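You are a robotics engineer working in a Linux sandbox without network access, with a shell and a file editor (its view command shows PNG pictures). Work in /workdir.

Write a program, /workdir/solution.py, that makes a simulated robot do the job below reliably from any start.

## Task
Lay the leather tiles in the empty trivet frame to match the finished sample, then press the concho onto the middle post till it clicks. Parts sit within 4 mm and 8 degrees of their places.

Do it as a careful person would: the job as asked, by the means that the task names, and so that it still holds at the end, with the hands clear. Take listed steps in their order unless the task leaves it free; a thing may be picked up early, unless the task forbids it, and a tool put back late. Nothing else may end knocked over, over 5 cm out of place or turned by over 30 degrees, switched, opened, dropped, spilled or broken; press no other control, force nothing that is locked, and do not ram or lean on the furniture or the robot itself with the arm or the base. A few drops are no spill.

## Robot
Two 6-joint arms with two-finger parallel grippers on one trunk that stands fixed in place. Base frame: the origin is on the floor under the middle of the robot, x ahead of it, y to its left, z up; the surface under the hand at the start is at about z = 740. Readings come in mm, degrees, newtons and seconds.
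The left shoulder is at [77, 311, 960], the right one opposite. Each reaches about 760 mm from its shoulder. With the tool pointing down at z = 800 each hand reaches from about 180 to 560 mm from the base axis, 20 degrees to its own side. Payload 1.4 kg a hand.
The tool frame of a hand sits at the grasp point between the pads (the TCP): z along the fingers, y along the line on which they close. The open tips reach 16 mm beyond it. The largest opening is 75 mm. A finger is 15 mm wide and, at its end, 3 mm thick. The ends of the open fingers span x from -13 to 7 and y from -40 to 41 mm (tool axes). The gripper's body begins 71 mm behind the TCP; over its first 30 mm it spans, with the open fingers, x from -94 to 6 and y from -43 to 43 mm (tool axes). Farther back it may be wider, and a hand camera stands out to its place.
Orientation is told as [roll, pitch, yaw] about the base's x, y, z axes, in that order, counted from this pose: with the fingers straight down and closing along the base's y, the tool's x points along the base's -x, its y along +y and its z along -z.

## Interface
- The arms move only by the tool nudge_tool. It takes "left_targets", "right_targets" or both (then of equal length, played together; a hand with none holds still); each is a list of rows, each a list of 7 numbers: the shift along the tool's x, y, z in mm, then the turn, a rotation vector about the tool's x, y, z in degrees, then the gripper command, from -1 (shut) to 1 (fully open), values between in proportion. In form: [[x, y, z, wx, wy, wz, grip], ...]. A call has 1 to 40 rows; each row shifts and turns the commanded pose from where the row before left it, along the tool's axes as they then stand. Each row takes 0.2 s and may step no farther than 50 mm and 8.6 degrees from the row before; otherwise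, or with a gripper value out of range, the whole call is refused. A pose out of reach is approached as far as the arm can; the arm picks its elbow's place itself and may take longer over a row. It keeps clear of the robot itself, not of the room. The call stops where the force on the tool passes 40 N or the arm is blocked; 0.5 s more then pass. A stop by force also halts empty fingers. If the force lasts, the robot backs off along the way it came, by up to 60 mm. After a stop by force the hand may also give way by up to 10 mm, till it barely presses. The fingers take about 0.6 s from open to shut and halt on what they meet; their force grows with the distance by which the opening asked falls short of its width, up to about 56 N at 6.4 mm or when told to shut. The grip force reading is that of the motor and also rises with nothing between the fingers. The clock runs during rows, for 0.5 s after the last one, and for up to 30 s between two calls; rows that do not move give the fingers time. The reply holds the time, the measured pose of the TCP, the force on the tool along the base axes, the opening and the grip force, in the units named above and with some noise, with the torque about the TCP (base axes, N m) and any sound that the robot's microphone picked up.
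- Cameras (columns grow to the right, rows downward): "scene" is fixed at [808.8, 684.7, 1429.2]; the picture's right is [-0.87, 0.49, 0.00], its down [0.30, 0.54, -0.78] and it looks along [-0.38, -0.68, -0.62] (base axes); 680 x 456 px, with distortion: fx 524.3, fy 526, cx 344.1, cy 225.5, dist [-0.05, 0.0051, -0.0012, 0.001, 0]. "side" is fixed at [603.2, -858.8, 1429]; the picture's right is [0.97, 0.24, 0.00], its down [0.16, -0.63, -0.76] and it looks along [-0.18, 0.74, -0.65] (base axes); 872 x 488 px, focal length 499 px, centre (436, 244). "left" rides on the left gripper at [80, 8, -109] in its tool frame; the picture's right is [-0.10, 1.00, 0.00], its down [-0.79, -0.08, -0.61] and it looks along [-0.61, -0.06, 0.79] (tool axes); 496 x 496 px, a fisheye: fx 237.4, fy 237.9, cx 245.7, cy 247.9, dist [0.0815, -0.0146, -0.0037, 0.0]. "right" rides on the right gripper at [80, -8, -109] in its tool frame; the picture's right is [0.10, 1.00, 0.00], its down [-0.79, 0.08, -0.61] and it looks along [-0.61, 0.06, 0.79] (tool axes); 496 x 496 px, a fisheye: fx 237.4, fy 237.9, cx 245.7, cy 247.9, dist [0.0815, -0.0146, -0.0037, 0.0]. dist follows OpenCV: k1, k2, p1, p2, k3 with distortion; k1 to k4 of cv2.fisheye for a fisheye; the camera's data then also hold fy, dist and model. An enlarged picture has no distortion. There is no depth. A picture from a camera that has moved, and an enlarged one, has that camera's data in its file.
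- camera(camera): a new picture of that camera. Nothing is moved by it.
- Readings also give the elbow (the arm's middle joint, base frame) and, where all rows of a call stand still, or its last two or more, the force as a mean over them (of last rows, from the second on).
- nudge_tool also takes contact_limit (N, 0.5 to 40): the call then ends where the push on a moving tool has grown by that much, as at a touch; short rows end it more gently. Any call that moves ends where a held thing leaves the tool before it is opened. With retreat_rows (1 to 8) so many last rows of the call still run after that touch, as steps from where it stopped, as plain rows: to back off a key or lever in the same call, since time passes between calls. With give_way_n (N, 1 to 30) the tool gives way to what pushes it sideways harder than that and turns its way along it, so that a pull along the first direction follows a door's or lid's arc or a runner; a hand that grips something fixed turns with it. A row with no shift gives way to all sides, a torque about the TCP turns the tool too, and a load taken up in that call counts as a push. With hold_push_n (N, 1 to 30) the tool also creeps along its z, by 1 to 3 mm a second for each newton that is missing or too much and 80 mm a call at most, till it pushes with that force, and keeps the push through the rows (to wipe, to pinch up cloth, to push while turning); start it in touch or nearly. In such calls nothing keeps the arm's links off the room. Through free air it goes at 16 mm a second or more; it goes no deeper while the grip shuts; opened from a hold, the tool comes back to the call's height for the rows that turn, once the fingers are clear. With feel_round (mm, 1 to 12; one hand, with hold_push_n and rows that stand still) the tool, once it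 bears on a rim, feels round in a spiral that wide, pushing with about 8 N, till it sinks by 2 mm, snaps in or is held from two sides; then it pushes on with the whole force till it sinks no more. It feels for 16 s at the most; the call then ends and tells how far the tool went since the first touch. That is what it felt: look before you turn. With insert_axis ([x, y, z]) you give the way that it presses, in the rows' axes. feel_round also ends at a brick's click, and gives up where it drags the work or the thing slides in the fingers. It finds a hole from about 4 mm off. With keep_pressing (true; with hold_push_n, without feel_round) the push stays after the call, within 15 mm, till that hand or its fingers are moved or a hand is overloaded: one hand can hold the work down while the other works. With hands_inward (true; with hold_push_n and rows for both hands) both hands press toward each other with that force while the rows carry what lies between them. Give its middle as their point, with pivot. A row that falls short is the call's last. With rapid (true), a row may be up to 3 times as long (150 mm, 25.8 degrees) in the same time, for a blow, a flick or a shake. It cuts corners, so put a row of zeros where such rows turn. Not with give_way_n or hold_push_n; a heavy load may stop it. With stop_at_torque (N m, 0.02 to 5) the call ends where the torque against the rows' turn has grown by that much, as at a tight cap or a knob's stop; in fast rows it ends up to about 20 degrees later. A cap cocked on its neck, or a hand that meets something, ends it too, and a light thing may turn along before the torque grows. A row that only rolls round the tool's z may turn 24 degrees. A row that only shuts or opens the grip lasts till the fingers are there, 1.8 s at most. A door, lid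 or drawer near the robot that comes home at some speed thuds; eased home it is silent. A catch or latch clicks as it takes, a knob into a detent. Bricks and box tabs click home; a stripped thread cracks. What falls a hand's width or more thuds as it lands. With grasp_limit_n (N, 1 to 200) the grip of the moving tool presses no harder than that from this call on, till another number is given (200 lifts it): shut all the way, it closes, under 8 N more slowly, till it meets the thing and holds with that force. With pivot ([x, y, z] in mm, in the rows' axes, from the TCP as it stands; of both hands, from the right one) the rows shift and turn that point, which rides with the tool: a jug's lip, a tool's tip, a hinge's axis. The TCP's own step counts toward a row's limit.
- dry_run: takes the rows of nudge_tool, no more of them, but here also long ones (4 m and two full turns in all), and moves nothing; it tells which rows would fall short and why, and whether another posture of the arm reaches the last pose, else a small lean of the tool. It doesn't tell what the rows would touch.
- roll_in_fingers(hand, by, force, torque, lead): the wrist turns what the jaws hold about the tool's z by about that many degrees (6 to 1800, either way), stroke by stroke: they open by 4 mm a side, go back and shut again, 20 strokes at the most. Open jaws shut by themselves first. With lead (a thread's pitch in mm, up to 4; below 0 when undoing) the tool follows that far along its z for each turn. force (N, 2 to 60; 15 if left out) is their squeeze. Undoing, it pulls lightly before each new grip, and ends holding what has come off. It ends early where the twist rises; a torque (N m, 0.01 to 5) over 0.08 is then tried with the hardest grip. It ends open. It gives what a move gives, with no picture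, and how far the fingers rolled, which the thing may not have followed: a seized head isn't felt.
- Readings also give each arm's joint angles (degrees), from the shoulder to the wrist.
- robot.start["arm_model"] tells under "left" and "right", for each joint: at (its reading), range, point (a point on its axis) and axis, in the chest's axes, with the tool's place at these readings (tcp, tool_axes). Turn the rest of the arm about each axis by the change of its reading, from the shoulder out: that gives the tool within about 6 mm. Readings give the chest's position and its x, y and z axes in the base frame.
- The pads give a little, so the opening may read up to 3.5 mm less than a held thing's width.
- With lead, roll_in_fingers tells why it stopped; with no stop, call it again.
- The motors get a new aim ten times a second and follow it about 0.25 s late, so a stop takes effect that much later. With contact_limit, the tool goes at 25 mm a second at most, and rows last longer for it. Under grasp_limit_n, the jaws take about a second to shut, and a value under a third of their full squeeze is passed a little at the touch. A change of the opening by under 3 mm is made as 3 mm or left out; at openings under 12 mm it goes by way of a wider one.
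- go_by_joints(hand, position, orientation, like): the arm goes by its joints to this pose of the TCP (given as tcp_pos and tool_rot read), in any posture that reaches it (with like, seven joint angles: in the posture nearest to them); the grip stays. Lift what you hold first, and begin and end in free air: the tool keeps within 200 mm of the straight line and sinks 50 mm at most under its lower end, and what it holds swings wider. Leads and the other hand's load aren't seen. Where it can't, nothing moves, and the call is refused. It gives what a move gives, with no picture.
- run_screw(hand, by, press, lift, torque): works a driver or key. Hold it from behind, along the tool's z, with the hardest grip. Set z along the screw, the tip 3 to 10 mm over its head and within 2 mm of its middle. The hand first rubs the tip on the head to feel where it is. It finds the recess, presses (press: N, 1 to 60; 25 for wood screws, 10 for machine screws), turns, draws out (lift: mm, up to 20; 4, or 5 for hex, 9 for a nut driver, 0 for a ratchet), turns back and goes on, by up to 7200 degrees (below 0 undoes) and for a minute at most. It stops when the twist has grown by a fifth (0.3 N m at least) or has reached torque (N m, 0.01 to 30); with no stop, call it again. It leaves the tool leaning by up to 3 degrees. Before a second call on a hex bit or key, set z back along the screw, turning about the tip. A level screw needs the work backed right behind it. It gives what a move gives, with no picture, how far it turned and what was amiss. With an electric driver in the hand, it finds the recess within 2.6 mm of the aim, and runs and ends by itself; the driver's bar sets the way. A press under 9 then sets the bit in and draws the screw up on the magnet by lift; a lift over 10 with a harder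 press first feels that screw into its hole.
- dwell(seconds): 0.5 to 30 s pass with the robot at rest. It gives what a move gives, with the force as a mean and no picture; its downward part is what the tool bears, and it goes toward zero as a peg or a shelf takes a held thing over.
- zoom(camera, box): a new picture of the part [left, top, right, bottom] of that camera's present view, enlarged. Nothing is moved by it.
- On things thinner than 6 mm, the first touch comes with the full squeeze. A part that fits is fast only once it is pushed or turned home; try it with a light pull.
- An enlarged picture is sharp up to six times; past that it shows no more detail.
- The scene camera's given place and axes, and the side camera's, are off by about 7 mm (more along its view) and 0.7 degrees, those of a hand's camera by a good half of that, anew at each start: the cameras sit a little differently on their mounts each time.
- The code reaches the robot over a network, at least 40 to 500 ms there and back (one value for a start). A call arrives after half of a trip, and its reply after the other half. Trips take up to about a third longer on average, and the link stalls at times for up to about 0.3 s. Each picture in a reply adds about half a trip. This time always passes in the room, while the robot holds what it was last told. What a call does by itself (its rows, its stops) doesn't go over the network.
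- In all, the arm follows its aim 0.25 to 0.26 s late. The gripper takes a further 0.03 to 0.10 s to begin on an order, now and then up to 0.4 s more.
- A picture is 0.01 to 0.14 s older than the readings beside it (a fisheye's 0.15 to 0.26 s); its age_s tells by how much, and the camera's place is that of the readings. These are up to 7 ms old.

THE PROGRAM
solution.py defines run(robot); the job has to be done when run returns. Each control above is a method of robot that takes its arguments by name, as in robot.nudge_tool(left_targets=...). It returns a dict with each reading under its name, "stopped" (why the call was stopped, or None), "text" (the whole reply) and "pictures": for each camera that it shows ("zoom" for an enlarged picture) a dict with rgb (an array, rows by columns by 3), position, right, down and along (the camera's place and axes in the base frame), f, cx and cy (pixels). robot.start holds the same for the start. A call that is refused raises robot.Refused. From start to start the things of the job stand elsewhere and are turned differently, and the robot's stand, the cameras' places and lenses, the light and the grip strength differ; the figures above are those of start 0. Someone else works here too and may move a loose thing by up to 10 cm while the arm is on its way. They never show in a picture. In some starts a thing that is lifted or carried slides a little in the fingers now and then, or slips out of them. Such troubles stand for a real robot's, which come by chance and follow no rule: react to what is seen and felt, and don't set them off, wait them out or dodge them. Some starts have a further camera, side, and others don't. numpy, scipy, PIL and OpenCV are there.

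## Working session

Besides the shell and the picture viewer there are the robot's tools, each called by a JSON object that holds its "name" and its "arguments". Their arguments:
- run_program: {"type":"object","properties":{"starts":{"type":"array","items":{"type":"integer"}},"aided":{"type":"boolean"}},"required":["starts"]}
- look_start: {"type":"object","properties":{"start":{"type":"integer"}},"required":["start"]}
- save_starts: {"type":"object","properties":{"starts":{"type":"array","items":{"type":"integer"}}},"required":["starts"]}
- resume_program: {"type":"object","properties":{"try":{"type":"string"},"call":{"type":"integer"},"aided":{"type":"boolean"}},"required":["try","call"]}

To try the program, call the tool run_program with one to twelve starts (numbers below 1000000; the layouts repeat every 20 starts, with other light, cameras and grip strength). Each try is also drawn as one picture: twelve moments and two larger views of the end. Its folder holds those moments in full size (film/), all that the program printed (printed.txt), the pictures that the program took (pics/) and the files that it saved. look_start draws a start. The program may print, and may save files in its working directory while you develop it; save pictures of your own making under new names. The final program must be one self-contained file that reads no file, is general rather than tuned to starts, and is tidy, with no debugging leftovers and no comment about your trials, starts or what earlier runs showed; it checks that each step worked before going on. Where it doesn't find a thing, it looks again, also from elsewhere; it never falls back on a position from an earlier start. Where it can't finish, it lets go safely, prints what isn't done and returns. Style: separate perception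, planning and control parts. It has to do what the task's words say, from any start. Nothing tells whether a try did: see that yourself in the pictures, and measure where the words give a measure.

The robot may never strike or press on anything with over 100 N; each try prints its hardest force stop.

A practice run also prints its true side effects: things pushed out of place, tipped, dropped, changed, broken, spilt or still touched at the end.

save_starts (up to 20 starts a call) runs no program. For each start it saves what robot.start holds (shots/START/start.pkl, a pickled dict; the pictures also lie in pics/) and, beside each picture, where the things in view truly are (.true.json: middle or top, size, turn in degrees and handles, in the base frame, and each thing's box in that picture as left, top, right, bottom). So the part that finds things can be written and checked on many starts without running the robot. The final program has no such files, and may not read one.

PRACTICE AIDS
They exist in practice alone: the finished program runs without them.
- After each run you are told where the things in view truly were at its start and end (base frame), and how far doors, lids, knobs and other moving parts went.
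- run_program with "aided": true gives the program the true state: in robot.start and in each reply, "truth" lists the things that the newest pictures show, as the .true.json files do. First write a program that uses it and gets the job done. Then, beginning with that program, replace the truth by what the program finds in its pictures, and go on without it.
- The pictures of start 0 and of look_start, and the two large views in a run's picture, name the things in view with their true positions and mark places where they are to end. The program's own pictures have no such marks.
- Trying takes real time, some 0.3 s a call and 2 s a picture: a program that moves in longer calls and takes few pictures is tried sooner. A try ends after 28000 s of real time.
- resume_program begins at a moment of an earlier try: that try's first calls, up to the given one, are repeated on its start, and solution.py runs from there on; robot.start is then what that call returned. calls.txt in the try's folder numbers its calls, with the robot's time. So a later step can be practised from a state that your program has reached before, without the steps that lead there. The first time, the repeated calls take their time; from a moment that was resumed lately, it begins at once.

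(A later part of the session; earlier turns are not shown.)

View /workdir/tmp/scene_0.png

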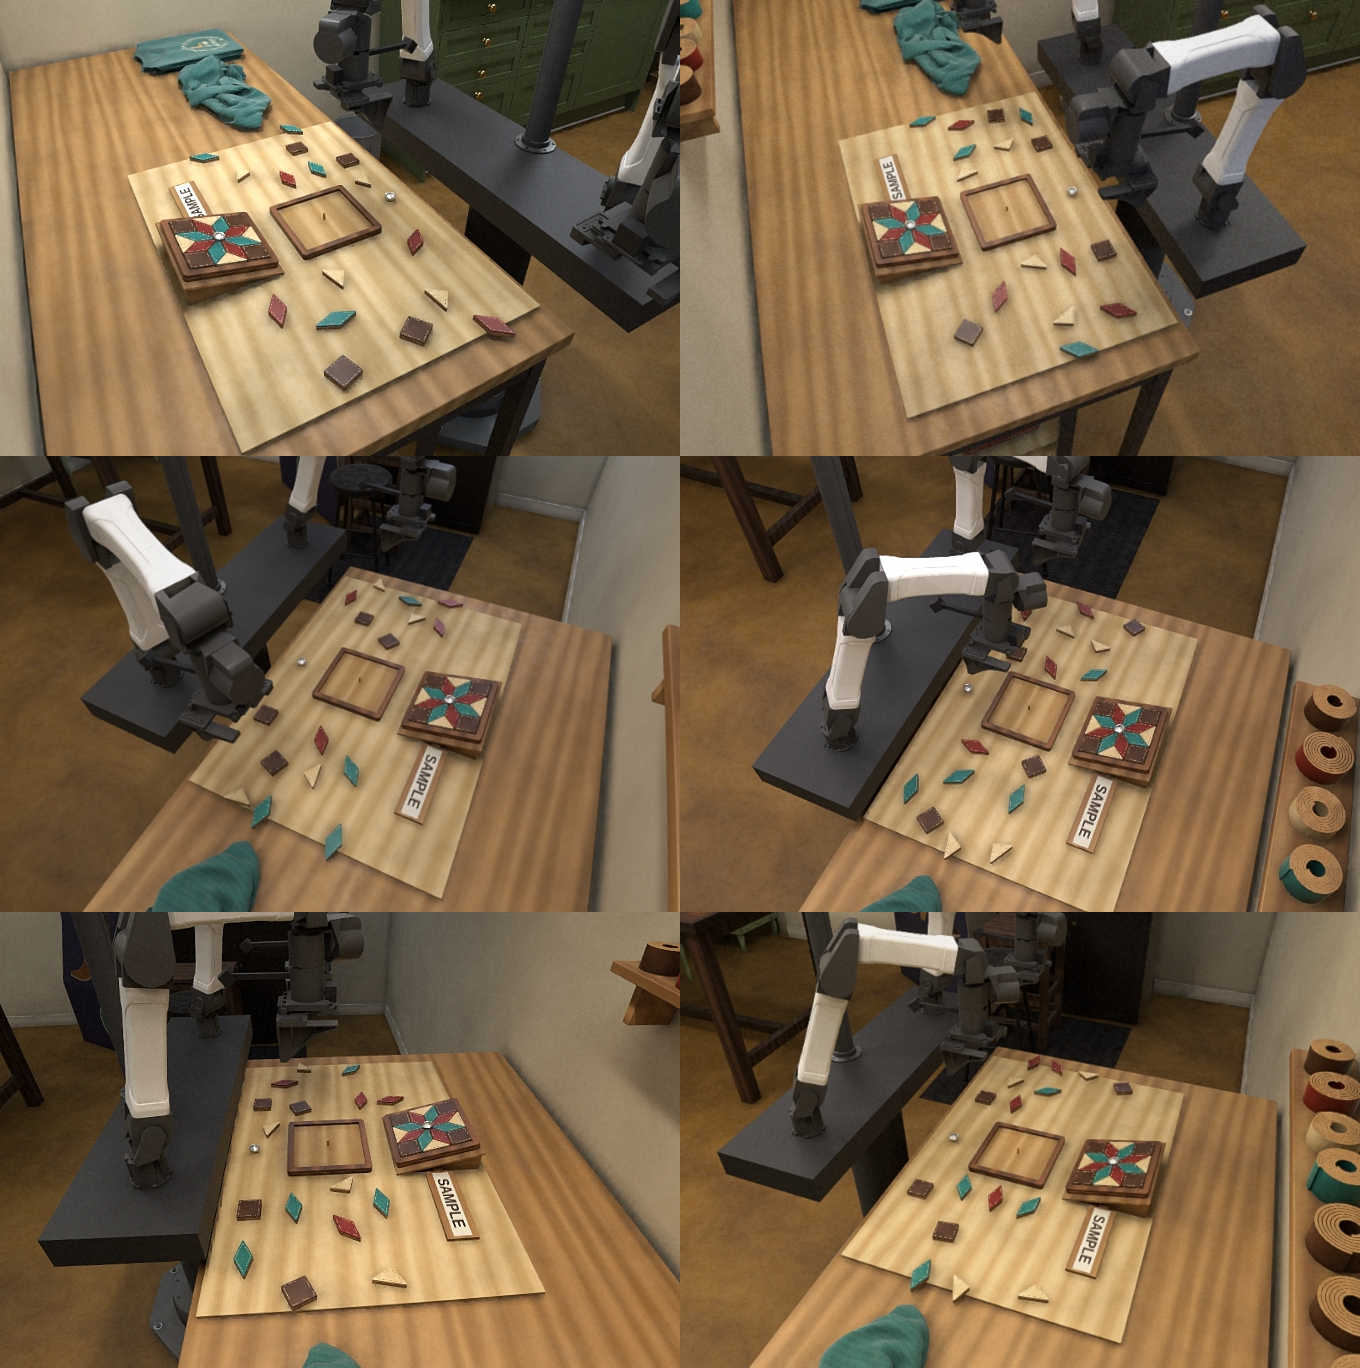

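View /workdir/tmp/scene_6.png

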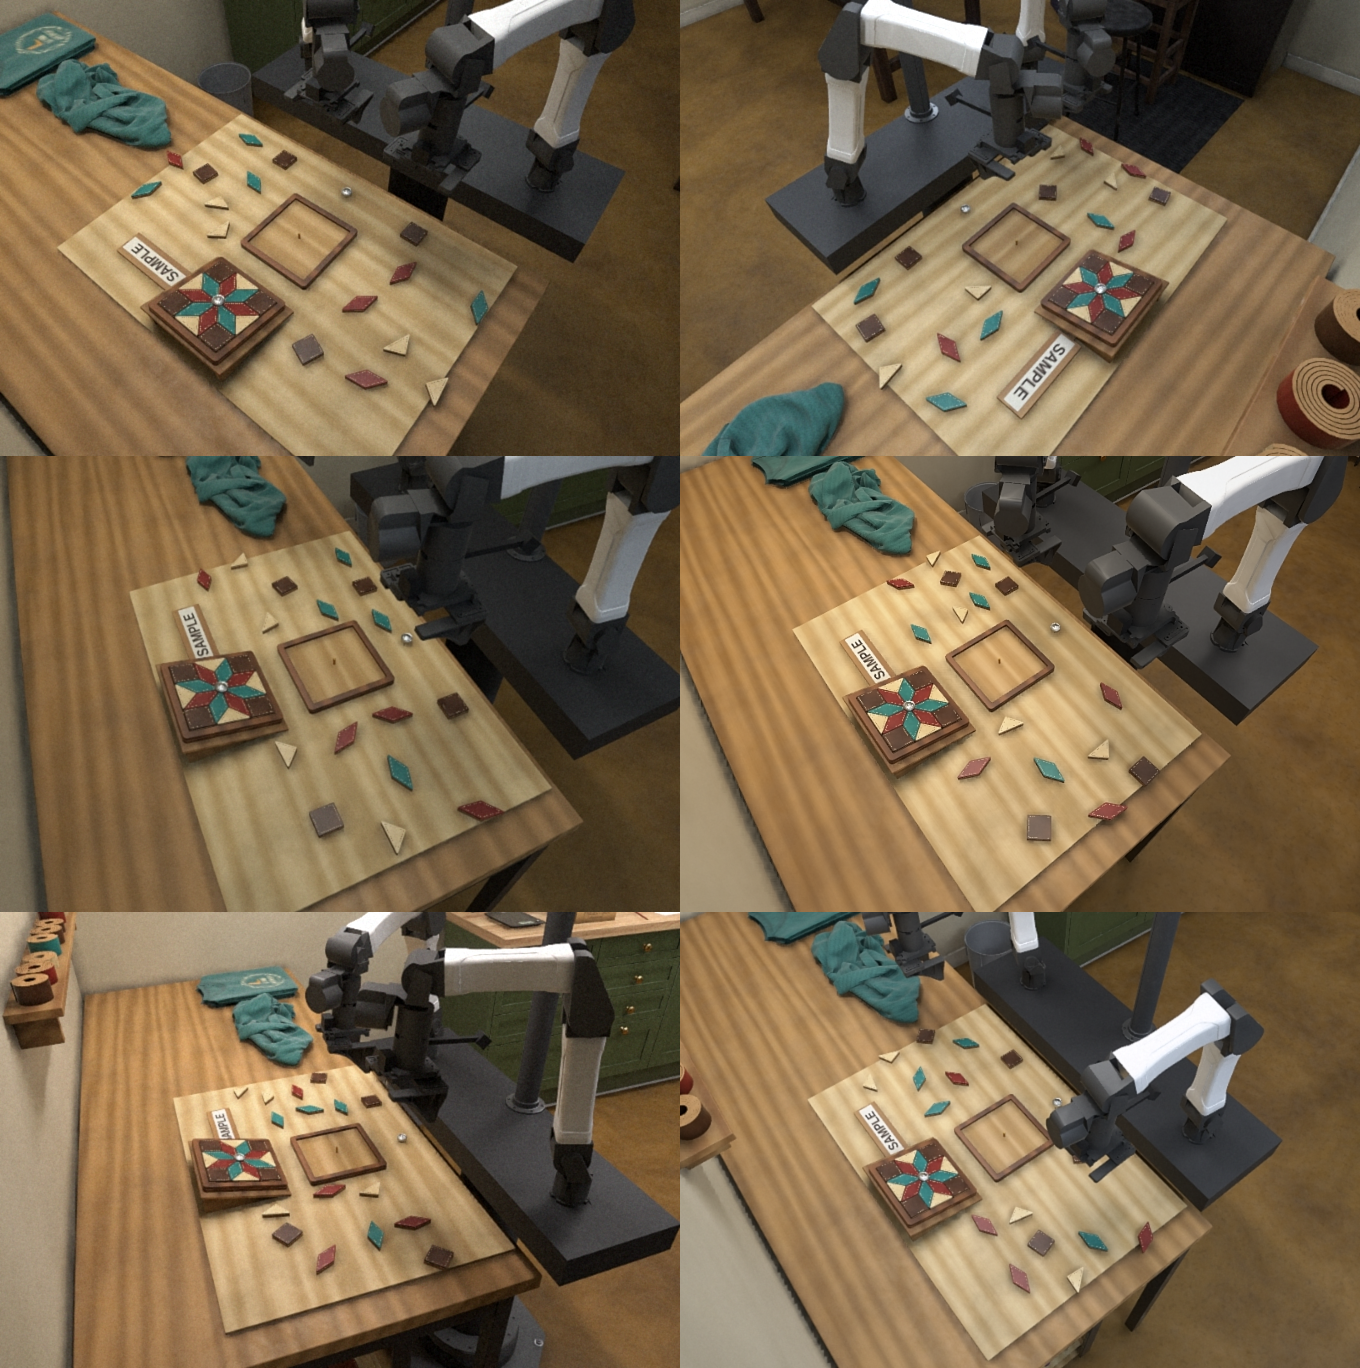

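View /workdir/tmp/scene_12.png

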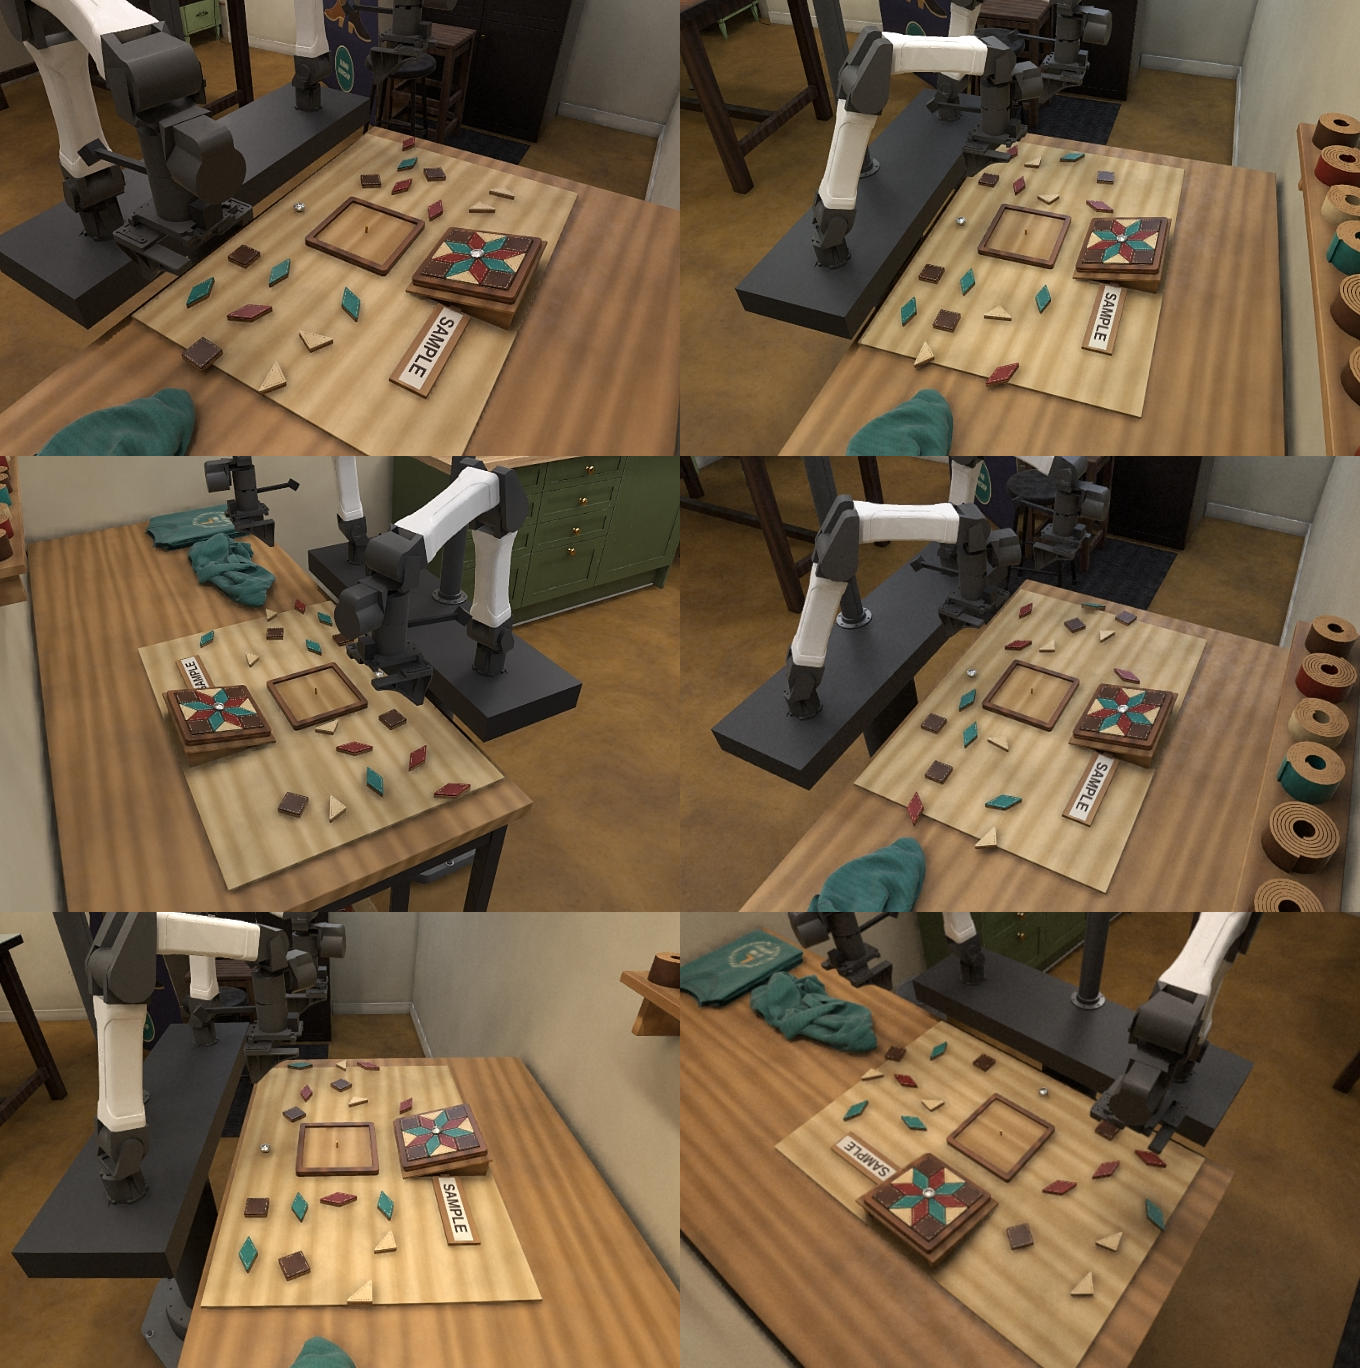

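```bash
cd /workdir; python3 -c "
import json,glob,pickle
for s in range(20):
    th={}
    for f in glob.glob(f'shots/{s}/pics/*.true.json'):
        for t in json.load(open(f))['things']:
            th[(t['name'],tuple(t.get('centre',t.get('top',()))))]=t
    d=pickle.load(open(f'shots/{s}/start.pkl','rb'))
    print(s,len(th),list(d['pictures']), d['left_tcp_pos'],d['right_tcp_pos'], d['chest position'], set(k[0] for k in th), set(tuple(t['foot_top_z']) for t in th.values()))
    print('   ',' '.join(f\"{k[0].split()[1][0]}({k[1][0]:.0f},{k[1][1]:.0f},{t['yaw']:.0f})\" for k,t in sorted(th.items(),key=lambda kv:kv[0][1][1])))
    print('   ',set(tuple(t['size']) for t in th.values()))
"
```

```text
0 16 ['scene', 'right', 'left', 'side'] [254.7, 464.2, 994.8] [309.8, -123.8, 965.6] [0.0, 0.1, 960.1] {'leather square tile', 'leather triangle tile', 'leather diamond tile'} {(749.0, 760.0)}
    d(321,-504,-59) d(572,-478,152) s(350,-405,-44) t(512,-360,-19) d(350,-290,-82) s(265,-290,-45) d(429,-285,-84) t(282,-196,170) d(299,48,-132) t(481,58,14) d(613,82,78) d(534,151,-3) t(345,195,6) s(429,237,80) s(575,250,-27) d(309,293,-63)
    {(29.0, 56.0, 11.0), (60.0, 60.0, 11.0), (75.0, 33.0, 11.0)}
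1 16 ['scene', 'right', 'left', 'side'] [265.9, 291.6, 1020.5] [309.0, -367.0, 962.0] [-0.2, 0.0, 959.8] {'leather square tile', 'leather triangle tile', 'leather diamond tile'} {(749.0, 760.0)}
    d(532,-338,6) s(340,-288,33) d(439,-286,-177) d(265,-255,-84) d(460,-181,-157) t(354,-163,-81) s(265,-140,-45) t(481,-111,100) t(418,203,61) d(350,230,-87) s(265,230,-46) d(517,261,-123) s(603,319,178) t(406,362,-68) d(303,380,146) d(413,432,154)
    {(29.0, 56.0, 11.0), (60.0, 60.0, 11.0), (75.0, 33.0, 11.0)}
2 16 ['scene', 'right', 'left', 'side'] [369.1, 264.8, 965.4] [300.1, -398.9, 963.9] [0.1, -0.1, 960.0] {'leather square tile', 'leather triangle tile', 'leather diamond tile'} {(749.0, 760.0)}
    d(385,-450,91) d(542,-444,94) t(324,-439,-82) s(350,-343,-67) t(435,-336,10) d(509,-291,-50) d(416,-248,-61) s(265,-240,-45) s(438,113,11) s(340,171,134) d(547,226,-61) t(471,234,-42) d(265,245,-94) d(434,301,-5) t(317,333,34) d(546,340,14)
    {(29.0, 56.0, 11.0), (60.0, 60.0, 11.0), (75.0, 33.0, 11.0)}
3 16 ['scene', 'right', 'left', 'side'] [301.1, 255.4, 1028.1] [270.7, -45.9, 965.5] [0.0, 0.1, 960.2] {'leather square tile', 'leather triangle tile', 'leather diamond tile'} {(749.0, 760.0)}
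    t(363,-389,-164) t(450,-359,-29) s(290,-355,-77) d(215,-305,-84) d(300,-237,46) d(441,-237,86) d(299,-152,175) s(445,-147,-179) d(376,141,-52) s(275,152,47) d(487,160,45) t(469,252,82) t(371,283,-99) d(238,307,105) s(536,362,14) d(391,373,147)
    {(29.0, 56.0, 11.0), (60.0, 60.0, 11.0), (75.0, 33.0, 11.0)}
4 16 ['scene', 'right', 'left', 'side'] [307.0, 130.2, 1012.2] [299.5, -147.2, 1027.8] [0.0, -0.0, 960.0] {'leather square tile', 'leather triangle tile', 'leather diamond tile'} {(749.0, 760.0)}
    s(310,-477,-20) t(460,-458,-104) d(215,-405,-84) d(397,-348,127) d(300,-290,-82) d(470,-290,-83) s(215,-290,-45) t(403,-241,121) t(236,-28,-28) s(312,56,68) d(547,75,13) d(470,80,-100) s(215,80,-46) d(269,181,7) d(459,245,42) t(314,263,37)
    {(29.0, 56.0, 11.0), (60.0, 60.0, 11.0), (75.0, 33.0, 11.0)}
5 16 ['scene', 'right', 'left', 'side'] [325.7, 223.8, 1006.7] [324.1, -84.0, 965.7] [0.1, 0.1, 959.9] {'leather square tile', 'leather triangle tile', 'leather diamond tile'} {(749.0, 760.0)}
    t(508,-499,-157) d(424,-498,-92) t(637,-461,-79) s(421,-383,-126) s(315,-290,-45) d(556,-261,67) d(480,-260,-87) d(403,-252,-75) d(400,80,-87) s(315,80,-46) d(461,164,-154) t(356,178,-32) s(648,250,-19) t(542,273,93) d(449,287,-51) d(378,289,82)
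    {(29.0, 56.0, 11.0), (60.0, 60.0, 11.0), (75.0, 33.0, 11.0)}
6 16 ['scene', 'right', 'left', 'side'] [288.1, 168.8, 987.8] [268.0, -57.8, 1000.3] [0.1, -0.0, 959.9] {'leather square tile', 'leather triangle tile', 'leather diamond tile'} {(749.0, 760.0)}
    d(429,-452,80) d(535,-427,166) s(415,-358,-144) d(265,-355,-84) t(459,-267,28) d(365,-247,-113) s(265,-240,-45) t(516,-197,-101) s(607,121,-67) s(265,130,-46) d(473,140,-29) d(363,167,-12) d(588,238,120) t(503,253,-113) d(339,327,21) t(530,340,97)
    {(29.0, 56.0, 11.0), (60.0, 60.0, 11.0), (75.0, 33.0, 11.0)}
7 16 ['scene', 'right', 'left', 'side'] [303.2, 138.2, 966.0] [318.5, -101.7, 965.9] [0.1, -0.1, 959.9] {'leather square tile', 'leather triangle tile', 'leather diamond tile'} {(749.0, 760.0)}
    t(387,-493,7) d(513,-456,33) s(290,-454,-145) d(215,-405,-84) d(439,-380,-8) d(470,-290,-83) s(215,-290,-45) t(397,-254,133) d(560,69,93) s(325,71,-98) d(480,79,-176) t(260,206,-171) t(422,206,42) s(546,245,147) d(296,279,-25) d(447,280,2)
    {(29.0, 56.0, 11.0), (60.0, 60.0, 11.0), (75.0, 33.0, 11.0)}
8 16 ['scene', 'right', 'left', 'side'] [320.1, 230.6, 1001.8] [300.9, -391.9, 963.4] [-0.1, 0.1, 959.9] {'leather square tile', 'leather triangle tile', 'leather diamond tile'} {(749.0, 760.0)}
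    t(493,-336,-51) d(592,-314,87) d(265,-255,-84) s(431,-216,-32) s(265,-140,-45) t(499,-116,-30) d(374,-103,-75) d(282,-25,-84) t(580,195,3) d(378,201,-24) d(477,210,-147) s(265,230,-46) d(424,312,95) s(572,337,-136) t(481,406,-2) d(338,429,149)
    {(29.0, 56.0, 11.0), (60.0, 60.0, 11.0), (75.0, 33.0, 11.0)}
9 16 ['scene', 'right', 'left', 'side'] [303.6, 253.4, 1012.7] [268.9, -51.5, 965.8] [0.0, -0.2, 960.0] {'leather square tile', 'leather triangle tile', 'leather diamond tile'} {(749.0, 760.0)}
    t(361,-401,126) d(476,-367,-49) d(265,-305,-84) s(363,-302,84) d(350,-190,-82) d(520,-190,-83) s(265,-190,-45) t(405,-184,-8) t(502,129,77) d(614,167,177) d(288,213,-97) d(502,260,102) t(395,300,-88) s(588,335,-175) s(358,378,-42) d(469,391,-27)
    {(29.0, 56.0, 11.0), (60.0, 60.0, 11.0), (75.0, 33.0, 11.0)}
10 16 ['scene', 'right', 'left', 'side'] [296.6, 153.2, 1016.9] [297.8, -150.6, 965.5] [-0.1, -0.1, 960.0] {'leather square tile', 'leather triangle tile', 'leather diamond tile'} {(749.0, 760.0)}
    t(536,-463,140) s(307,-459,20) d(385,-405,-84) t(465,-405,-4) d(380,-307,154) d(300,-290,-82) d(470,-290,-83) s(215,-290,-45) d(434,18,-176) t(557,38,75) t(347,53,-73) s(553,113,77) d(309,168,169) d(392,175,-100) d(502,201,-136) s(303,270,178)
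    {(29.0, 56.0, 11.0), (60.0, 60.0, 11.0), (75.0, 33.0, 11.0)}
11 16 ['scene', 'right', 'left', 'side'] [305.9, 249.1, 965.7] [293.9, -405.1, 964.5] [0.0, -0.1, 959.8] {'leather square tile', 'leather triangle tile', 'leather diamond tile'} {(749.0, 760.0)}
    s(354,-397,1) t(472,-389,-109) t(561,-346,168) d(281,-309,130) d(446,-282,-127) d(368,-223,111) s(215,-190,-45) d(460,-173,178) s(258,146,-76) d(548,156,-76) t(470,178,78) s(474,265,-29) d(559,300,88) d(381,331,-72) t(468,370,129) d(283,394,39)
    {(29.0, 56.0, 11.0), (60.0, 60.0, 11.0), (75.0, 33.0, 11.0)}
12 16 ['scene', 'right', 'left', 'side'] [276.8, 280.7, 993.9] [310.3, -362.7, 961.2] [0.1, -0.1, 960.1] {'leather square tile', 'leather triangle tile', 'leather diamond tile'} {(749.0, 760.0)}
    s(313,-352,-49) t(439,-329,-168) d(215,-255,-84) d(319,-247,48) t(444,-243,105) d(300,-140,-82) s(215,-140,-45) d(450,-139,-45) d(460,195,-84) s(285,224,170) d(357,242,79) t(539,260,-59) s(398,333,174) d(323,341,77) t(561,346,-84) d(278,441,92)
    {(29.0, 56.0, 11.0), (60.0, 60.0, 11.0), (75.0, 33.0, 11.0)}
13 16 ['scene', 'right', 'left', 'side'] [345.0, 255.3, 996.3] [271.4, -30.0, 965.7] [0.2, 0.0, 960.0] {'leather square tile', 'leather triangle tile', 'leather diamond tile'} {(749.0, 760.0)}
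    t(298,-398,-177) d(450,-395,-126) d(215,-305,-84) s(300,-305,-44) t(393,-253,-80) d(300,-190,-82) d(470,-190,-83) s(215,-190,-45) t(390,143,109) d(520,153,-14) d(300,180,-87) s(215,180,-46) s(510,282,53) t(313,288,142) d(233,324,-93) d(402,350,36)
    {(29.0, 56.0, 11.0), (60.0, 60.0, 11.0), (75.0, 33.0, 11.0)}
14 16 ['scene', 'right', 'left', 'side'] [324.5, 394.2, 965.8] [314.4, -346.1, 964.8] [0.1, 0.1, 960.0] {'leather square tile', 'leather triangle tile', 'leather diamond tile'} {(749.0, 760.0)}
    d(249,-302,-97) t(338,-296,-15) d(535,-255,48) d(215,-205,-84) s(365,-197,111) t(456,-110,-8) d(300,-90,-82) s(215,-90,-45) t(398,218,-86) s(262,250,-37) d(378,295,-26) d(277,377,-148) s(547,378,-1) d(385,395,-95) t(478,424,-27) d(266,482,171)
    {(29.0, 56.0, 11.0), (60.0, 60.0, 11.0), (75.0, 33.0, 11.0)}
15 16 ['scene', 'right', 'left', 'side'] [335.9, 308.7, 965.2] [274.1, -11.9, 965.6] [-0.1, -0.1, 960.2] {'leather square tile', 'leather triangle tile', 'leather diamond tile'} {(735.0, 773.0), (749.0, 760.0)}
    d(356,-354,-61) t(526,-354,166) d(508,-264,36) s(350,-255,-44) s(265,-140,-45) d(357,-133,-80) t(429,-120,-98) d(296,-40,89) d(314,197,44) d(611,205,166) t(395,222,161) t(503,338,-22) s(416,342,-80) d(265,345,-94) s(532,434,-152) d(431,448,-142)
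    {(29.0, 56.0, 11.0), (60.0, 60.0, 11.0), (75.0, 33.0, 11.0)}
16 16 ['scene', 'right', 'left', 'side'] [311.8, 243.5, 965.3] [268.2, -54.5, 965.5] [-0.0, -0.0, 959.9] {'leather square tile', 'leather triangle tile', 'leather diamond tile'} {(749.0, 760.0)}
    t(469,-445,133) s(349,-381,-110) d(265,-355,-84) t(518,-340,143) d(350,-240,-82) d(520,-240,-83) s(265,-240,-45) d(427,-221,-175) s(316,86,173) d(605,117,-122) t(476,146,-66) d(342,187,-90) s(437,227,-94) d(519,336,-29) d(315,343,2) t(438,344,-3)
    {(29.0, 56.0, 11.0), (60.0, 60.0, 11.0), (75.0, 33.0, 11.0)}
17 16 ['scene', 'right', 'left', 'side'] [316.9, 329.2, 965.5] [308.0, -370.3, 962.5] [-0.1, -0.1, 960.0] {'leather square tile', 'leather triangle tile', 'leather diamond tile'} {(749.0, 760.0)}
    s(331,-351,-114) t(419,-344,52) d(526,-280,179) d(254,-266,-173) d(385,-255,-84) t(406,-143,-147) d(470,-140,-83) s(215,-140,-45) d(409,229,140) s(547,229,8) s(215,230,-46) d(312,284,-20) d(229,347,94) t(453,381,-122) t(556,388,-97) d(347,418,-125)
    {(29.0, 56.0, 11.0), (60.0, 60.0, 11.0), (75.0, 33.0, 11.0)}
18 16 ['scene', 'right', 'left', 'side'] [321.7, 227.2, 1012.1] [298.2, -401.4, 961.9] [-0.1, -0.0, 960.0] {'leather square tile', 'leather triangle tile', 'leather diamond tile'} {(749.0, 760.0)}
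    d(323,-403,146) t(473,-387,-8) d(575,-385,48) t(386,-320,146) d(265,-305,-84) s(427,-229,24) s(331,-198,-73) d(455,-136,0) d(373,147,54) d(563,161,-40) s(265,180,-46) t(427,231,-15) d(597,259,-95) d(294,330,-74) t(369,344,-95) s(451,379,-21)
    {(29.0, 56.0, 11.0), (60.0, 60.0, 11.0), (75.0, 33.0, 11.0)}
19 16 ['scene', 'right', 'left', 'side'] [329.9, 217.3, 965.8] [284.7, -423.6, 964.3] [0.1, -0.2, 959.9] {'leather square tile', 'leather triangle tile', 'leather diamond tile'} {(749.0, 760.0)}
    t(357,-440,13) d(566,-397,-154) d(265,-355,-84) s(440,-348,174) d(323,-343,-86) d(520,-240,-83) s(265,-240,-45) t(453,-234,-34) d(602,109,-86) d(510,113,45) s(265,130,-46) t(350,162,89) s(546,207,-99) t(616,241,-17) d(433,329,168) d(308,340,69)
    {(29.0, 56.0, 11.0), (60.0, 60.0, 11.0), (75.0, 33.0, 11.0)}
```

View /workdir/runs/002_start1/pics/000_scene.png

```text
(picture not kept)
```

```bash
cd /workdir; grep -o '{[^{]*735.0[^}]*}' shots/15/pics/000_scene.true.json; cat > solution.py <<'EOF'
import numpy as np, time
def run(robot):
    r=robot.zoom(camera='side',box=[380,205,500,305]); print(r['text']); print({k:(v if k!='rgb' else v.shape) for k,v in r['pictures']['zoom'].items()})
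    r=robot.zoom(camera='side',box=[490,205,630,315]); print({k:(v if k!='rgb' else v.shape) for k,v in r['pictures']['zoom'].items()})
    r=robot.zoom(camera='side',box=[346,224,386,254]); print({k:(v if k!='rgb' else v.shape) for k,v in r['pictures']['zoom'].items()})
    r=robot.zoom(camera='scene',box=[150,200,290,310]); print({k:(v if k!='rgb' else v.shape) for k,v in r['pictures']['zoom'].items()})
    r=robot.zoom(camera='right',box=[170,130,320,280]); print({k:(v if k!='rgb' else v.shape) for k,v in r['pictures']['zoom'].items()})
    r=robot.zoom(camera='right',box=[100,100,400,400]); print({k:(v if k!='rgb' else v.shape) for k,v in r['pictures']['zoom'].items()})
    r=robot.nudge_tool(right_targets=[[-20,10,10,0,0,0,1]]*4); print(r['text']); print(r.keys(), r.get('pictures',{}).keys())
    r=robot.camera(camera='right'); print(r['text']); print(r.keys())
    r=robot.dwell(seconds=0.5); print(r['text']); print(r.keys())
    r=robot.dry_run(right_targets=[[-200,100,100,0,0,0,1]]); print(r)
    r=robot.dry_run(right_targets=[[-500,100,100,0,0,150,1]]); print(r)
    r=robot.nudge_tool(right_targets=[[0,0,0,0,0,0,-1]]*4); print(r['text'])
    r=robot.camera(camera='right')
    print(dir(robot))
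EOF
```

```text
{"name": "leather diamond tile", "centre": [431.0, 448.0, 754.0], "size": [75.0, 33.0, 11.0], "yaw": -142.0, "tilt": 22, "foot_top_z": [735.0, 773.0], "box": [401, 147, 426, 154]}
```

{"name": "run_program", "arguments": {"starts": [0], "aided": true}}

```text
start 0: the program ran to its end; ended at 7 s after 13 calls; force stops 0; side effects: none; picture: runs/003_start0/film.png
truly, at the start (base frame, mm): leather diamond tile middle [299.0, 48.0, 754.0], turned -132.0 degrees; leather diamond tile middle [350.0, -290.0, 754.0], turned -82.0 degrees; leather diamond tile middle [429.0, -285.0, 754.0], turned -84.0 degrees; leather diamond tile middle [534.0, 151.0, 754.0], turned -3.0 degrees; leather diamond tile middle [309.0, 293.0, 754.0], turned -63.0 degrees; leather diamond tile middle [572.0, -478.0, 754.0], turned 152.0 degrees; leather diamond tile middle [613.0, 82.0, 754.0], turned 78.0 degrees; leather diamond tile middle [321.0, -504.0, 754.0], turned -59.0 degrees; leather triangle tile middle [345.0, 195.0, 754.0], turned 6.0 degrees; leather triangle tile middle [481.0, 58.0, 754.0], turned 14.0 degrees; leather triangle tile middle [282.0, -196.0, 754.0], turned 170.0 degrees; leather triangle tile middle [512.0, -360.0, 754.0], turned -19.0 degrees; leather square tile middle [575.0, 250.0, 754.0], turned -27.0 degrees; leather square tile middle [429.0, 237.0, 754.0], turned 80.0 degrees; leather square tile middle [265.0, -290.0, 754.0], turned -45.0 degrees; leather square tile middle [350.0, -405.0, 754.0], turned -44.0 degrees
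truly, at the end (base frame, mm): leather diamond tile middle [299.0, 48.0, 754.0], turned -132.0 degrees; leather diamond tile middle [350.0, -290.0, 754.0], turned -82.0 degrees; leather diamond tile middle [429.0, -285.0, 754.0], turned -84.0 degrees; leather diamond tile middle [534.0, 151.0, 754.0], turned -3.0 degrees; leather diamond tile middle [309.0, 293.0, 754.0], turned -63.0 degrees; leather diamond tile middle [572.0, -478.0, 754.0], turned 152.0 degrees; leather diamond tile middle [613.0, 82.0, 754.0], turned 78.0 degrees; leather diamond tile middle [321.0, -504.0, 754.0], turned -59.0 degrees; leather triangle tile middle [345.0, 195.0, 754.0], turned 6.0 degrees; leather triangle tile middle [481.0, 58.0, 754.0], turned 14.0 degrees; leather triangle tile middle [282.0, -196.0, 754.0], turned 170.0 degrees; leather triangle tile middle [512.0, -360.0, 754.0], turned -19.0 degrees; leather square tile middle [575.0, 250.0, 754.0], turned -27.0 degrees; leather square tile middle [429.0, 237.0, 754.0], turned 80.0 degrees; leather square tile middle [265.0, -290.0, 754.0], turned -45.0 degrees; leather square tile middle [350.0, -405.0, 754.0], turned -44.0 degrees
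e': 'leather triangle tile', 'centre': [345.0, 195.0, 754.0], 'size': [29.0, 56.0, 11.0], 'yaw': 6.0, 'tilt': 0, 'foot_top_z': [749.0, 760.0]}, {'name': 'leather triangle tile', 'centre': [481.0, 58.0, 754.0], 'size': [29.0, 56.0, 11.0], 'yaw': 14.0, 'tilt': 0, 'foot_top_z': [749.0, 760.0]}, {'name': 'leather triangle tile', 'centre': [282.0, -196.0, 754.0], 'size': [29.0, 56.0, 11.0], 'yaw': 170.0, 'tilt': 0, 'foot_top_z': [749.0, 760.0]}, {'name': 'leather triangle tile', 'centre': [512.0, -360.0, 754.0], 'size': [29.0, 56.0, 11.0], 'yaw': -19.0, 'tilt': 0, 'foot_top_z': [749.0, 760.0]}, {'name': 'leather square tile', 'centre': [575.0, 250.0, 754.0], 'size': [60.0, 60.0, 11.0], 'yaw': -27.0, 'tilt': 0, 'foot_top_z': [749.0, 760.0]}, {'name': 'leather square tile', 'centre': [429.0, 237.0, 754.0], 'size': [60.0, 60.0, 11.0], 'yaw': 80.0, 'tilt': 0, 'foot_top_z': [749.0, 760.0]}, {'name': 'leather square tile', 'centre': [265.0, -290.0, 754.0], 'size': [60.0, 60.0, 11.0], 'yaw': -45.0, 'tilt': 0, 'foot_top_z': [749.0, 760.0]}, {'name': 'leather square tile', 'centre': [350.0, -405.0, 754.0], 'size': [60.0, 60.0, 11.0], 'yaw': -44.0, 'tilt': 0, 'foot_top_z': [749.0, 760.0]}], 'pictures': {}}
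clock: 6.6
left_tcp_pos: [254.7, 464.3, 994.8]
left_tool_rot: [0.5, 0.1, 0.1]
left_contact_force: [0.9, 0.4, 0.1]
left_mean force: [-0.09, 0.14, -0.03]
left_ft_torque: [-0.01, 0.02, -0.03]
left_gripper_width: 74.9
left_finger_force: 0.1
left_joint angles: [-34.2, 3.7, 0.0, 97.5, 78.6, 90.5, -34.2]
left_elbow: [89.9, 321.1, 1223.0]
right_tcp_pos: [389.9, -84.3, 926.1]
right_tool_rot: [0.3, -0.1, -0.1]
right_contact_force: [0.0, -0.3, -0.6]
right_mean force: [-0.43, -0.15, -0.41]
right_ft_torque: [-0.02, 0.01, -0.04]
right_gripper_width: 0.0
right_finger_force: 41.9
right_joint angles: [29.9, 36.9, 0.0, 67.8, 75.1, 89.8, 30.0]
right_elbow: [215.1, -211.0, 1171.1]
right joints allow a turn about the tool's z of: [90.0, -150.0]
chest position: [0.0, 0.1, 960.1]
chest axes: [[1.0, 0.0, 0.0], [0.0, 1.0, 0.0], [0.0, 0.0, 1.0]]
['Refused', '__class__', '__delattr__', '__dict__', '__dir__', '__doc__', '__eq__', '__firstlineno__', '__format__', '__ge__', '__getattr__', '__getattribute__', '__getstate__', '__gt__', '__hash__', '__init__', '__init_subclass__', '__le__', '__lt__', '__module__', '__ne__', '__new__', '__reduce__', '__reduce_ex__', '__repr__', '__setattr__', '__sizeof__', '__static_attributes__', '__str__', '__subclasshook__', '__weakref__', '_answer', '_n', 'start']
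```

```bash
cd /workdir; ls -R runs/003_start0; cut -c1-900 runs/003_start0/printed.txt; cat runs/003_start0/calls.txt | cut -c1-300
```

```text
runs/003_start0:
calls.txt
film
film.png
pics
printed.txt
solution.py

runs/003_start0/film:
00_0s.png
01_0s.png
02_0s.png
03_7s.png
04_7s.png
05_7s.png
06_7s.png
07_7s.png
08_7s.png
09_7s.png
10_7s.png
11_7s.png

runs/003_start0/pics:
000_left.json
000_left.png
000_right.json
000_right.png
000_scene.json
000_scene.png
000_side.json
000_side.png
001_zoom.json
001_zoom.png
002_zoom.json
002_zoom.png
003_zoom.json
003_zoom.png
004_zoom.json
004_zoom.png
005_zoom.json
005_zoom.png
006_zoom.json
006_zoom.png
008_right.json
008_right.png
014_right.json
014_right.png
4.88 times; it has an f, cx and cy of its own
{'position': array([ 603.2, -858.8, 1429. ]), 'right': array([0.9706, 0.2406, 0.    ]), 'down': array([ 0.1562, -0.63  , -0.7608]), 'along': array([-0.183 ,  0.7384, -0.649 ]), 'f': 2435.6, 'cx': 416.5, 'cy': 190.3, 'age_s': 0.091, 'rgb': (488, 872, 3)}
{'position': array([ 603.2, -858.8, 1429. ]), 'right': array([0.9706, 0.2406, 0.    ]), 'down': array([ 0.1562, -0.63  , -0.7608]), 'along': array([-0.183 ,  0.7384, -0.649 ]), 'f': 2214.2, 'cx': -114.1, 'cy': 173.0, 'age_s': 0.071, 'rgb': (488, 872, 3)}
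{'position': array([ 603.2, -858.8, 1429. ]), 'right': array([0.9706, 0.2406, 0.    ]), 'down': array([ 0.1562, -0.63  , -0.7608]), 'along': array([-0.183 ,  0.7384, -0.649 ]), 'f': 7985.7, 'cx': 1556.0, 'cy': 324.0, 'age_s': 0.088, 'rgb': (488, 872, 3)}
{'position': array([ 808.8,  684.7, 1429.2]), 'right': array([-0.8724,  0.4887,  0.    ]), 'down': array([ 0.3044,  0.5433, -0.7824]), 'along': array([-0.3824, -0.6826, -0.6228]), 'f': 2158.3, 'cx': 854.8, 'cy': 104.8, 'age_s': 0.088, 'rgb': (455, 680, 3)}
{'position': array([ 229.1, -131.8, 1074.4]), 'right': array([-0.1015,  0.9949,  0.0043]), 'down': array([0.7869, 0.0776, 0.6122]), 'along': array([ 0.6086,  0.0656, -0.7907]), 'f': 714.3, 'cx': 250.2, 'cy': 392.7, 'age_s': 0.22, 'rgb': (496, 496, 3)}
{'position': array([ 229.1, -131.8, 1074.4]), 'right': array([-0.1015,  0.9949,  0.0043]), 'down': array([0.7869, 0.0776, 0.6122]), 'along': array([ 0.6086,  0.0655, -0.7907]), 'f': 305.5, 'cx': 238.6, 'cy': 243.3, 'age_s': 0.227, 'rgb': (496, 496, 3)}
clock: 2.9
left_tcp_pos: [254.7, 464.3, 994.8]
left_tool_rot: [0.5, 0.1, 0.1]
left_contact_force: [0.2, -0.4, 0.1]
left_ft_torque: [0.01, 0.01, 0.02]
left_gripper_width: 74.9
left_finger_force: 0.0
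left_joint angles: [-34.2, 3.7, 0.0, 97.5, 78.6, 90.5, -34.2]
left_elbow: [89.9, 321.1, 1223.0]
right_tcp_pos: [389.6, -83.8, 926.4]
right_tool_rot: [0.3, -0.1, 0.0]
right_contact_force: [-1.4, -0.5, 0.2]
right_ft_torque: [-0.01, -0.02, 0.01]
right_gripper_width: 74.9
right_finger_force: 0.1
right_joint angles: [30.0, 37.0, 0.0, 67.7, 75.1, 89.8, 30.0]
right_elbow: [215.1, -211.0, 1171.1]
right joints allow a turn about the tool's z of: [90.0, -150.0]
chest position: [0.0, 0.1, 960.1]
chest axes: [[1.0, 0.0, 0.0], [0.0, 1.0, 0.0], [0.0, 0.0, 1.0]]
dict_keys(['stopped', 'text', 'clock', 'left_tcp_pos', 'left_tool_rot', 'left_contact_force', 'left_ft_torque', 'left_gripper_width', 'left_finger_force', 'left_joint angles', 'left_elbow', 'right_tcp_pos', 'right_tool_rot', 'right_contact_force', 'right_ft_torque', 'right_gripper_width', 'right_finger_force', 'right_joint angles', 'right_elbow', "right joints allow a turn about the tool's z of", 'chest position', 'chest axes', 'truth', 'pictures']) dict_keys([])
taken
dict_keys(['stopped', 'text', 'taken', 'truth', 'pictures'])
clock: 4.3
left_tcp_pos: [254.7, 464.3, 994.8]
left_tool_rot: [0.5, 0.1, 0.1]
left_contact_force: [0.0, 0.3, -0.5]
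left_mean force: [-0.11, 0.07, 0.19]
left_ft_torque: [0.01, 0.0, -0.01]
left_gripper_width: 74.9
left_finger_force: 0.0
left_joint angles: [-34.2, 3.7, 0.0, 97.5, 78.6, 90.5, -34.2]
left_elbow: [89.9, 321.1, 1223.0]
right_tcp_pos: [389.8, -83.7, 926.5]
right_tool_rot: [0.3, -0.1, 0.0]
right_contact_force: [-1.1, -0.6, -0.4]
right_mean force: [-0.95, -0.29, -0.39]
right_ft_torque: [-0.02, -0.01, 0.01]
right_gripper_width: 74.9
right_finger_force: 0.0
right_joint angles: [30.0, 36.9, 0.0, 67.7, 75.1, 89.8, 30.0]
right_elbow: [215.1, -211.0, 1171.1]
chest position: [0.0, 0.1, 960.1]
chest axes: [[1.0, 0.0, 0.0], [0.0, 1.0, 0.0], [0.0, 0.0, 1.0]]
dict_keys(['stopped', 'text', 'clock', 'left_tcp_pos', 'left_tool_rot', 'left_contact_force', 'left_mean force', 'left_ft_torque', 'left_gripper_width', 'left_finger_force', 'left_joint angles', 'left_elbow', 'right_tcp_pos', 'right_tool_rot', 'right_contact_force', 'right_mean force', 'right_ft_torque', 'right_gripper_width', 'right_finger_force', 'right_joint angles', 'right_elbow', 'chest position', 'chest axes', 'truth', 'pictures'])
{'stopped': None, 'text': 'right hand would fall short: row 1 (row 1: joint 4 at its end (1 is at the shoulder); short by 168.0 mm and 0.0 degrees; no clear posture reaches the last pose from here)', 'right hand would fall short': 'row 1 (row 1: joint 4 at its end (1 is at the shoulder); short by 168.0 mm and 0.0 degrees; no clear posture reaches the last pose from here)', 'truth': [{'name': 'leather diamond tile', 'centre': [299.0, 48.0, 754.0], 'size': [75.0, 33.0, 11.0], 'yaw': -132.0, 'tilt': 0, 'foot_top_z': [749.0, 760.0]}, {'name': 'leather diamond tile', 'centre': [350.0, -290.0, 754.0], 'size': [75.0, 33.0, 11.0], 'yaw': -82.0, 'tilt': 0, 'foot_top_z': [749.0, 760.0]}, {'name': 'leather diamond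 tile', 'centre': [429.0, -285.0, 754.0], 'size': [75.0, 33.0, 11.0], 'yaw': -84.0, 'tilt': 0, 'foot_top_z': [749.0, 760.0]}, {'name': 'leather diamond tile', 'centre': [534.0, 151.0, 754.
{'stopped': None, 'text': 'right hand would fall short: row 1 (row 1: joint 4 at its end (1 is at the shoulder); short by 444.0 mm and 128.0 degrees; no clear posture reaches the last pose from here)', 'right hand would fall short': 'row 1 (row 1: joint 4 at its end (1 is at the shoulder); short by 444.0 mm and 128.0 degrees; no clear posture reaches the last pose from here)', 'truth': [{'name': 'leather diamond tile', 'centre': [299.0, 48.0, 754.0], 'size': [75.0, 33.0, 11.0], 'yaw': -132.0, 'tilt': 0, 'foot_top_z': [749.0, 760.0]}, {'name': 'leather diamond tile', 'centre': [350.0, -290.0, 754.0], 'size': [75.0, 33.0, 11.0], 'yaw': -82.0, 'tilt': 0, 'foot_top_z': [749.0, 760.0]}, {'name': 'leather diamond tile', 'centre': [429.0, -285.0, 754.0], 'size': [75.0, 33.0, 11.0], 'yaw': -84.0, 'tilt': 0, 'foot_top_z': [749.0, 760.0]}, {'name': 'leather diamond tile', 'centre': [534.0, 151.0, 
clock: 6.6
left_tcp_pos: [254.7, 464.3, 994.8]
left_tool_rot: [0.5, 0.1, 0.1]
left_contact_force: [0.9, 0.4, 0.1]
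left_mean force: [-0.09, 0.14, -0.03]
left_ft_torque: [-0.01, 0.02, -0.03]
left_gripper_width: 74.9
left_finger_force: 0.1
left_joint angles: [-34.2, 3.7, 0.0, 97.5, 78.6, 90.5, -34.2]
left_elbow: [89.9, 321.1, 1223.0]
right_tcp_pos: [389.9, -84.3, 926.1]
right_tool_rot: [0.3, -0.1, -0.1]
right_contact_force: [0.0, -0.3, -0.6]
right_mean force: [-0.43, -0.15, -0.41]
right_ft_torque: [-0.02, 0.01, -0.04]
right_gripper_width: 0.0
right_finger_force: 41.9
right_joint angles: [29.9, 36.9, 0.0, 67.8, 75.1, 89.8, 30.0]
right_elbow: [215.1, -211.0, 1171.1]
right joints allow a turn about the tool's z of: [90.0, -150.0]
chest position: [0.0, 0.1, 960.1]
chest axes: [[1.0, 0.0, 0.0], [0.0, 1.0, 0.0], [0.0, 0.0, 1.0]]
['Refused', '__class__', '__delattr__', '__dict__', '__dir__', '__doc__', '__eq__', '__firstlineno__', '__format__', '__ge__', '__getattr__', '__getattribute__', '__getstate__', '__gt__', '__hash__', '__init__', '__init_subclass__', '__le__', '__lt__', '__module__', '__ne__', '__new__', '__reduce__', '__reduce_ex__', '__repr__', '__setattr__', '__sizeof__', '__static_attributes__', '__str__', '__subclasshook__', '__weakref__', '_answer', '_n', 'start']
1 0.1 s zoom
2 0.4 s zoom
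3 0.7 s zoom
4 0.9 s zoom
5 1.1 s zoom
6 1.4 s zoom
7 2.9 s nudge_tool
8 3.1 s camera
9 4.3 s dwell
10 4.5 s dry_run
11 4.7 s dry_run
12 6.6 s nudge_tool
13 6.7 s camera
```

View /workdir/runs/003_start0/pics/001_zoom.png

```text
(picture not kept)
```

View /workdir/runs/003_start0/pics/002_zoom.png

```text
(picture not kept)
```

View /workdir/runs/003_start0/pics/003_zoom.png

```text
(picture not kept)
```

View /workdir/runs/003_start0/pics/006_zoom.png

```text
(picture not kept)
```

View /workdir/runs/003_start0/pics/014_right.png

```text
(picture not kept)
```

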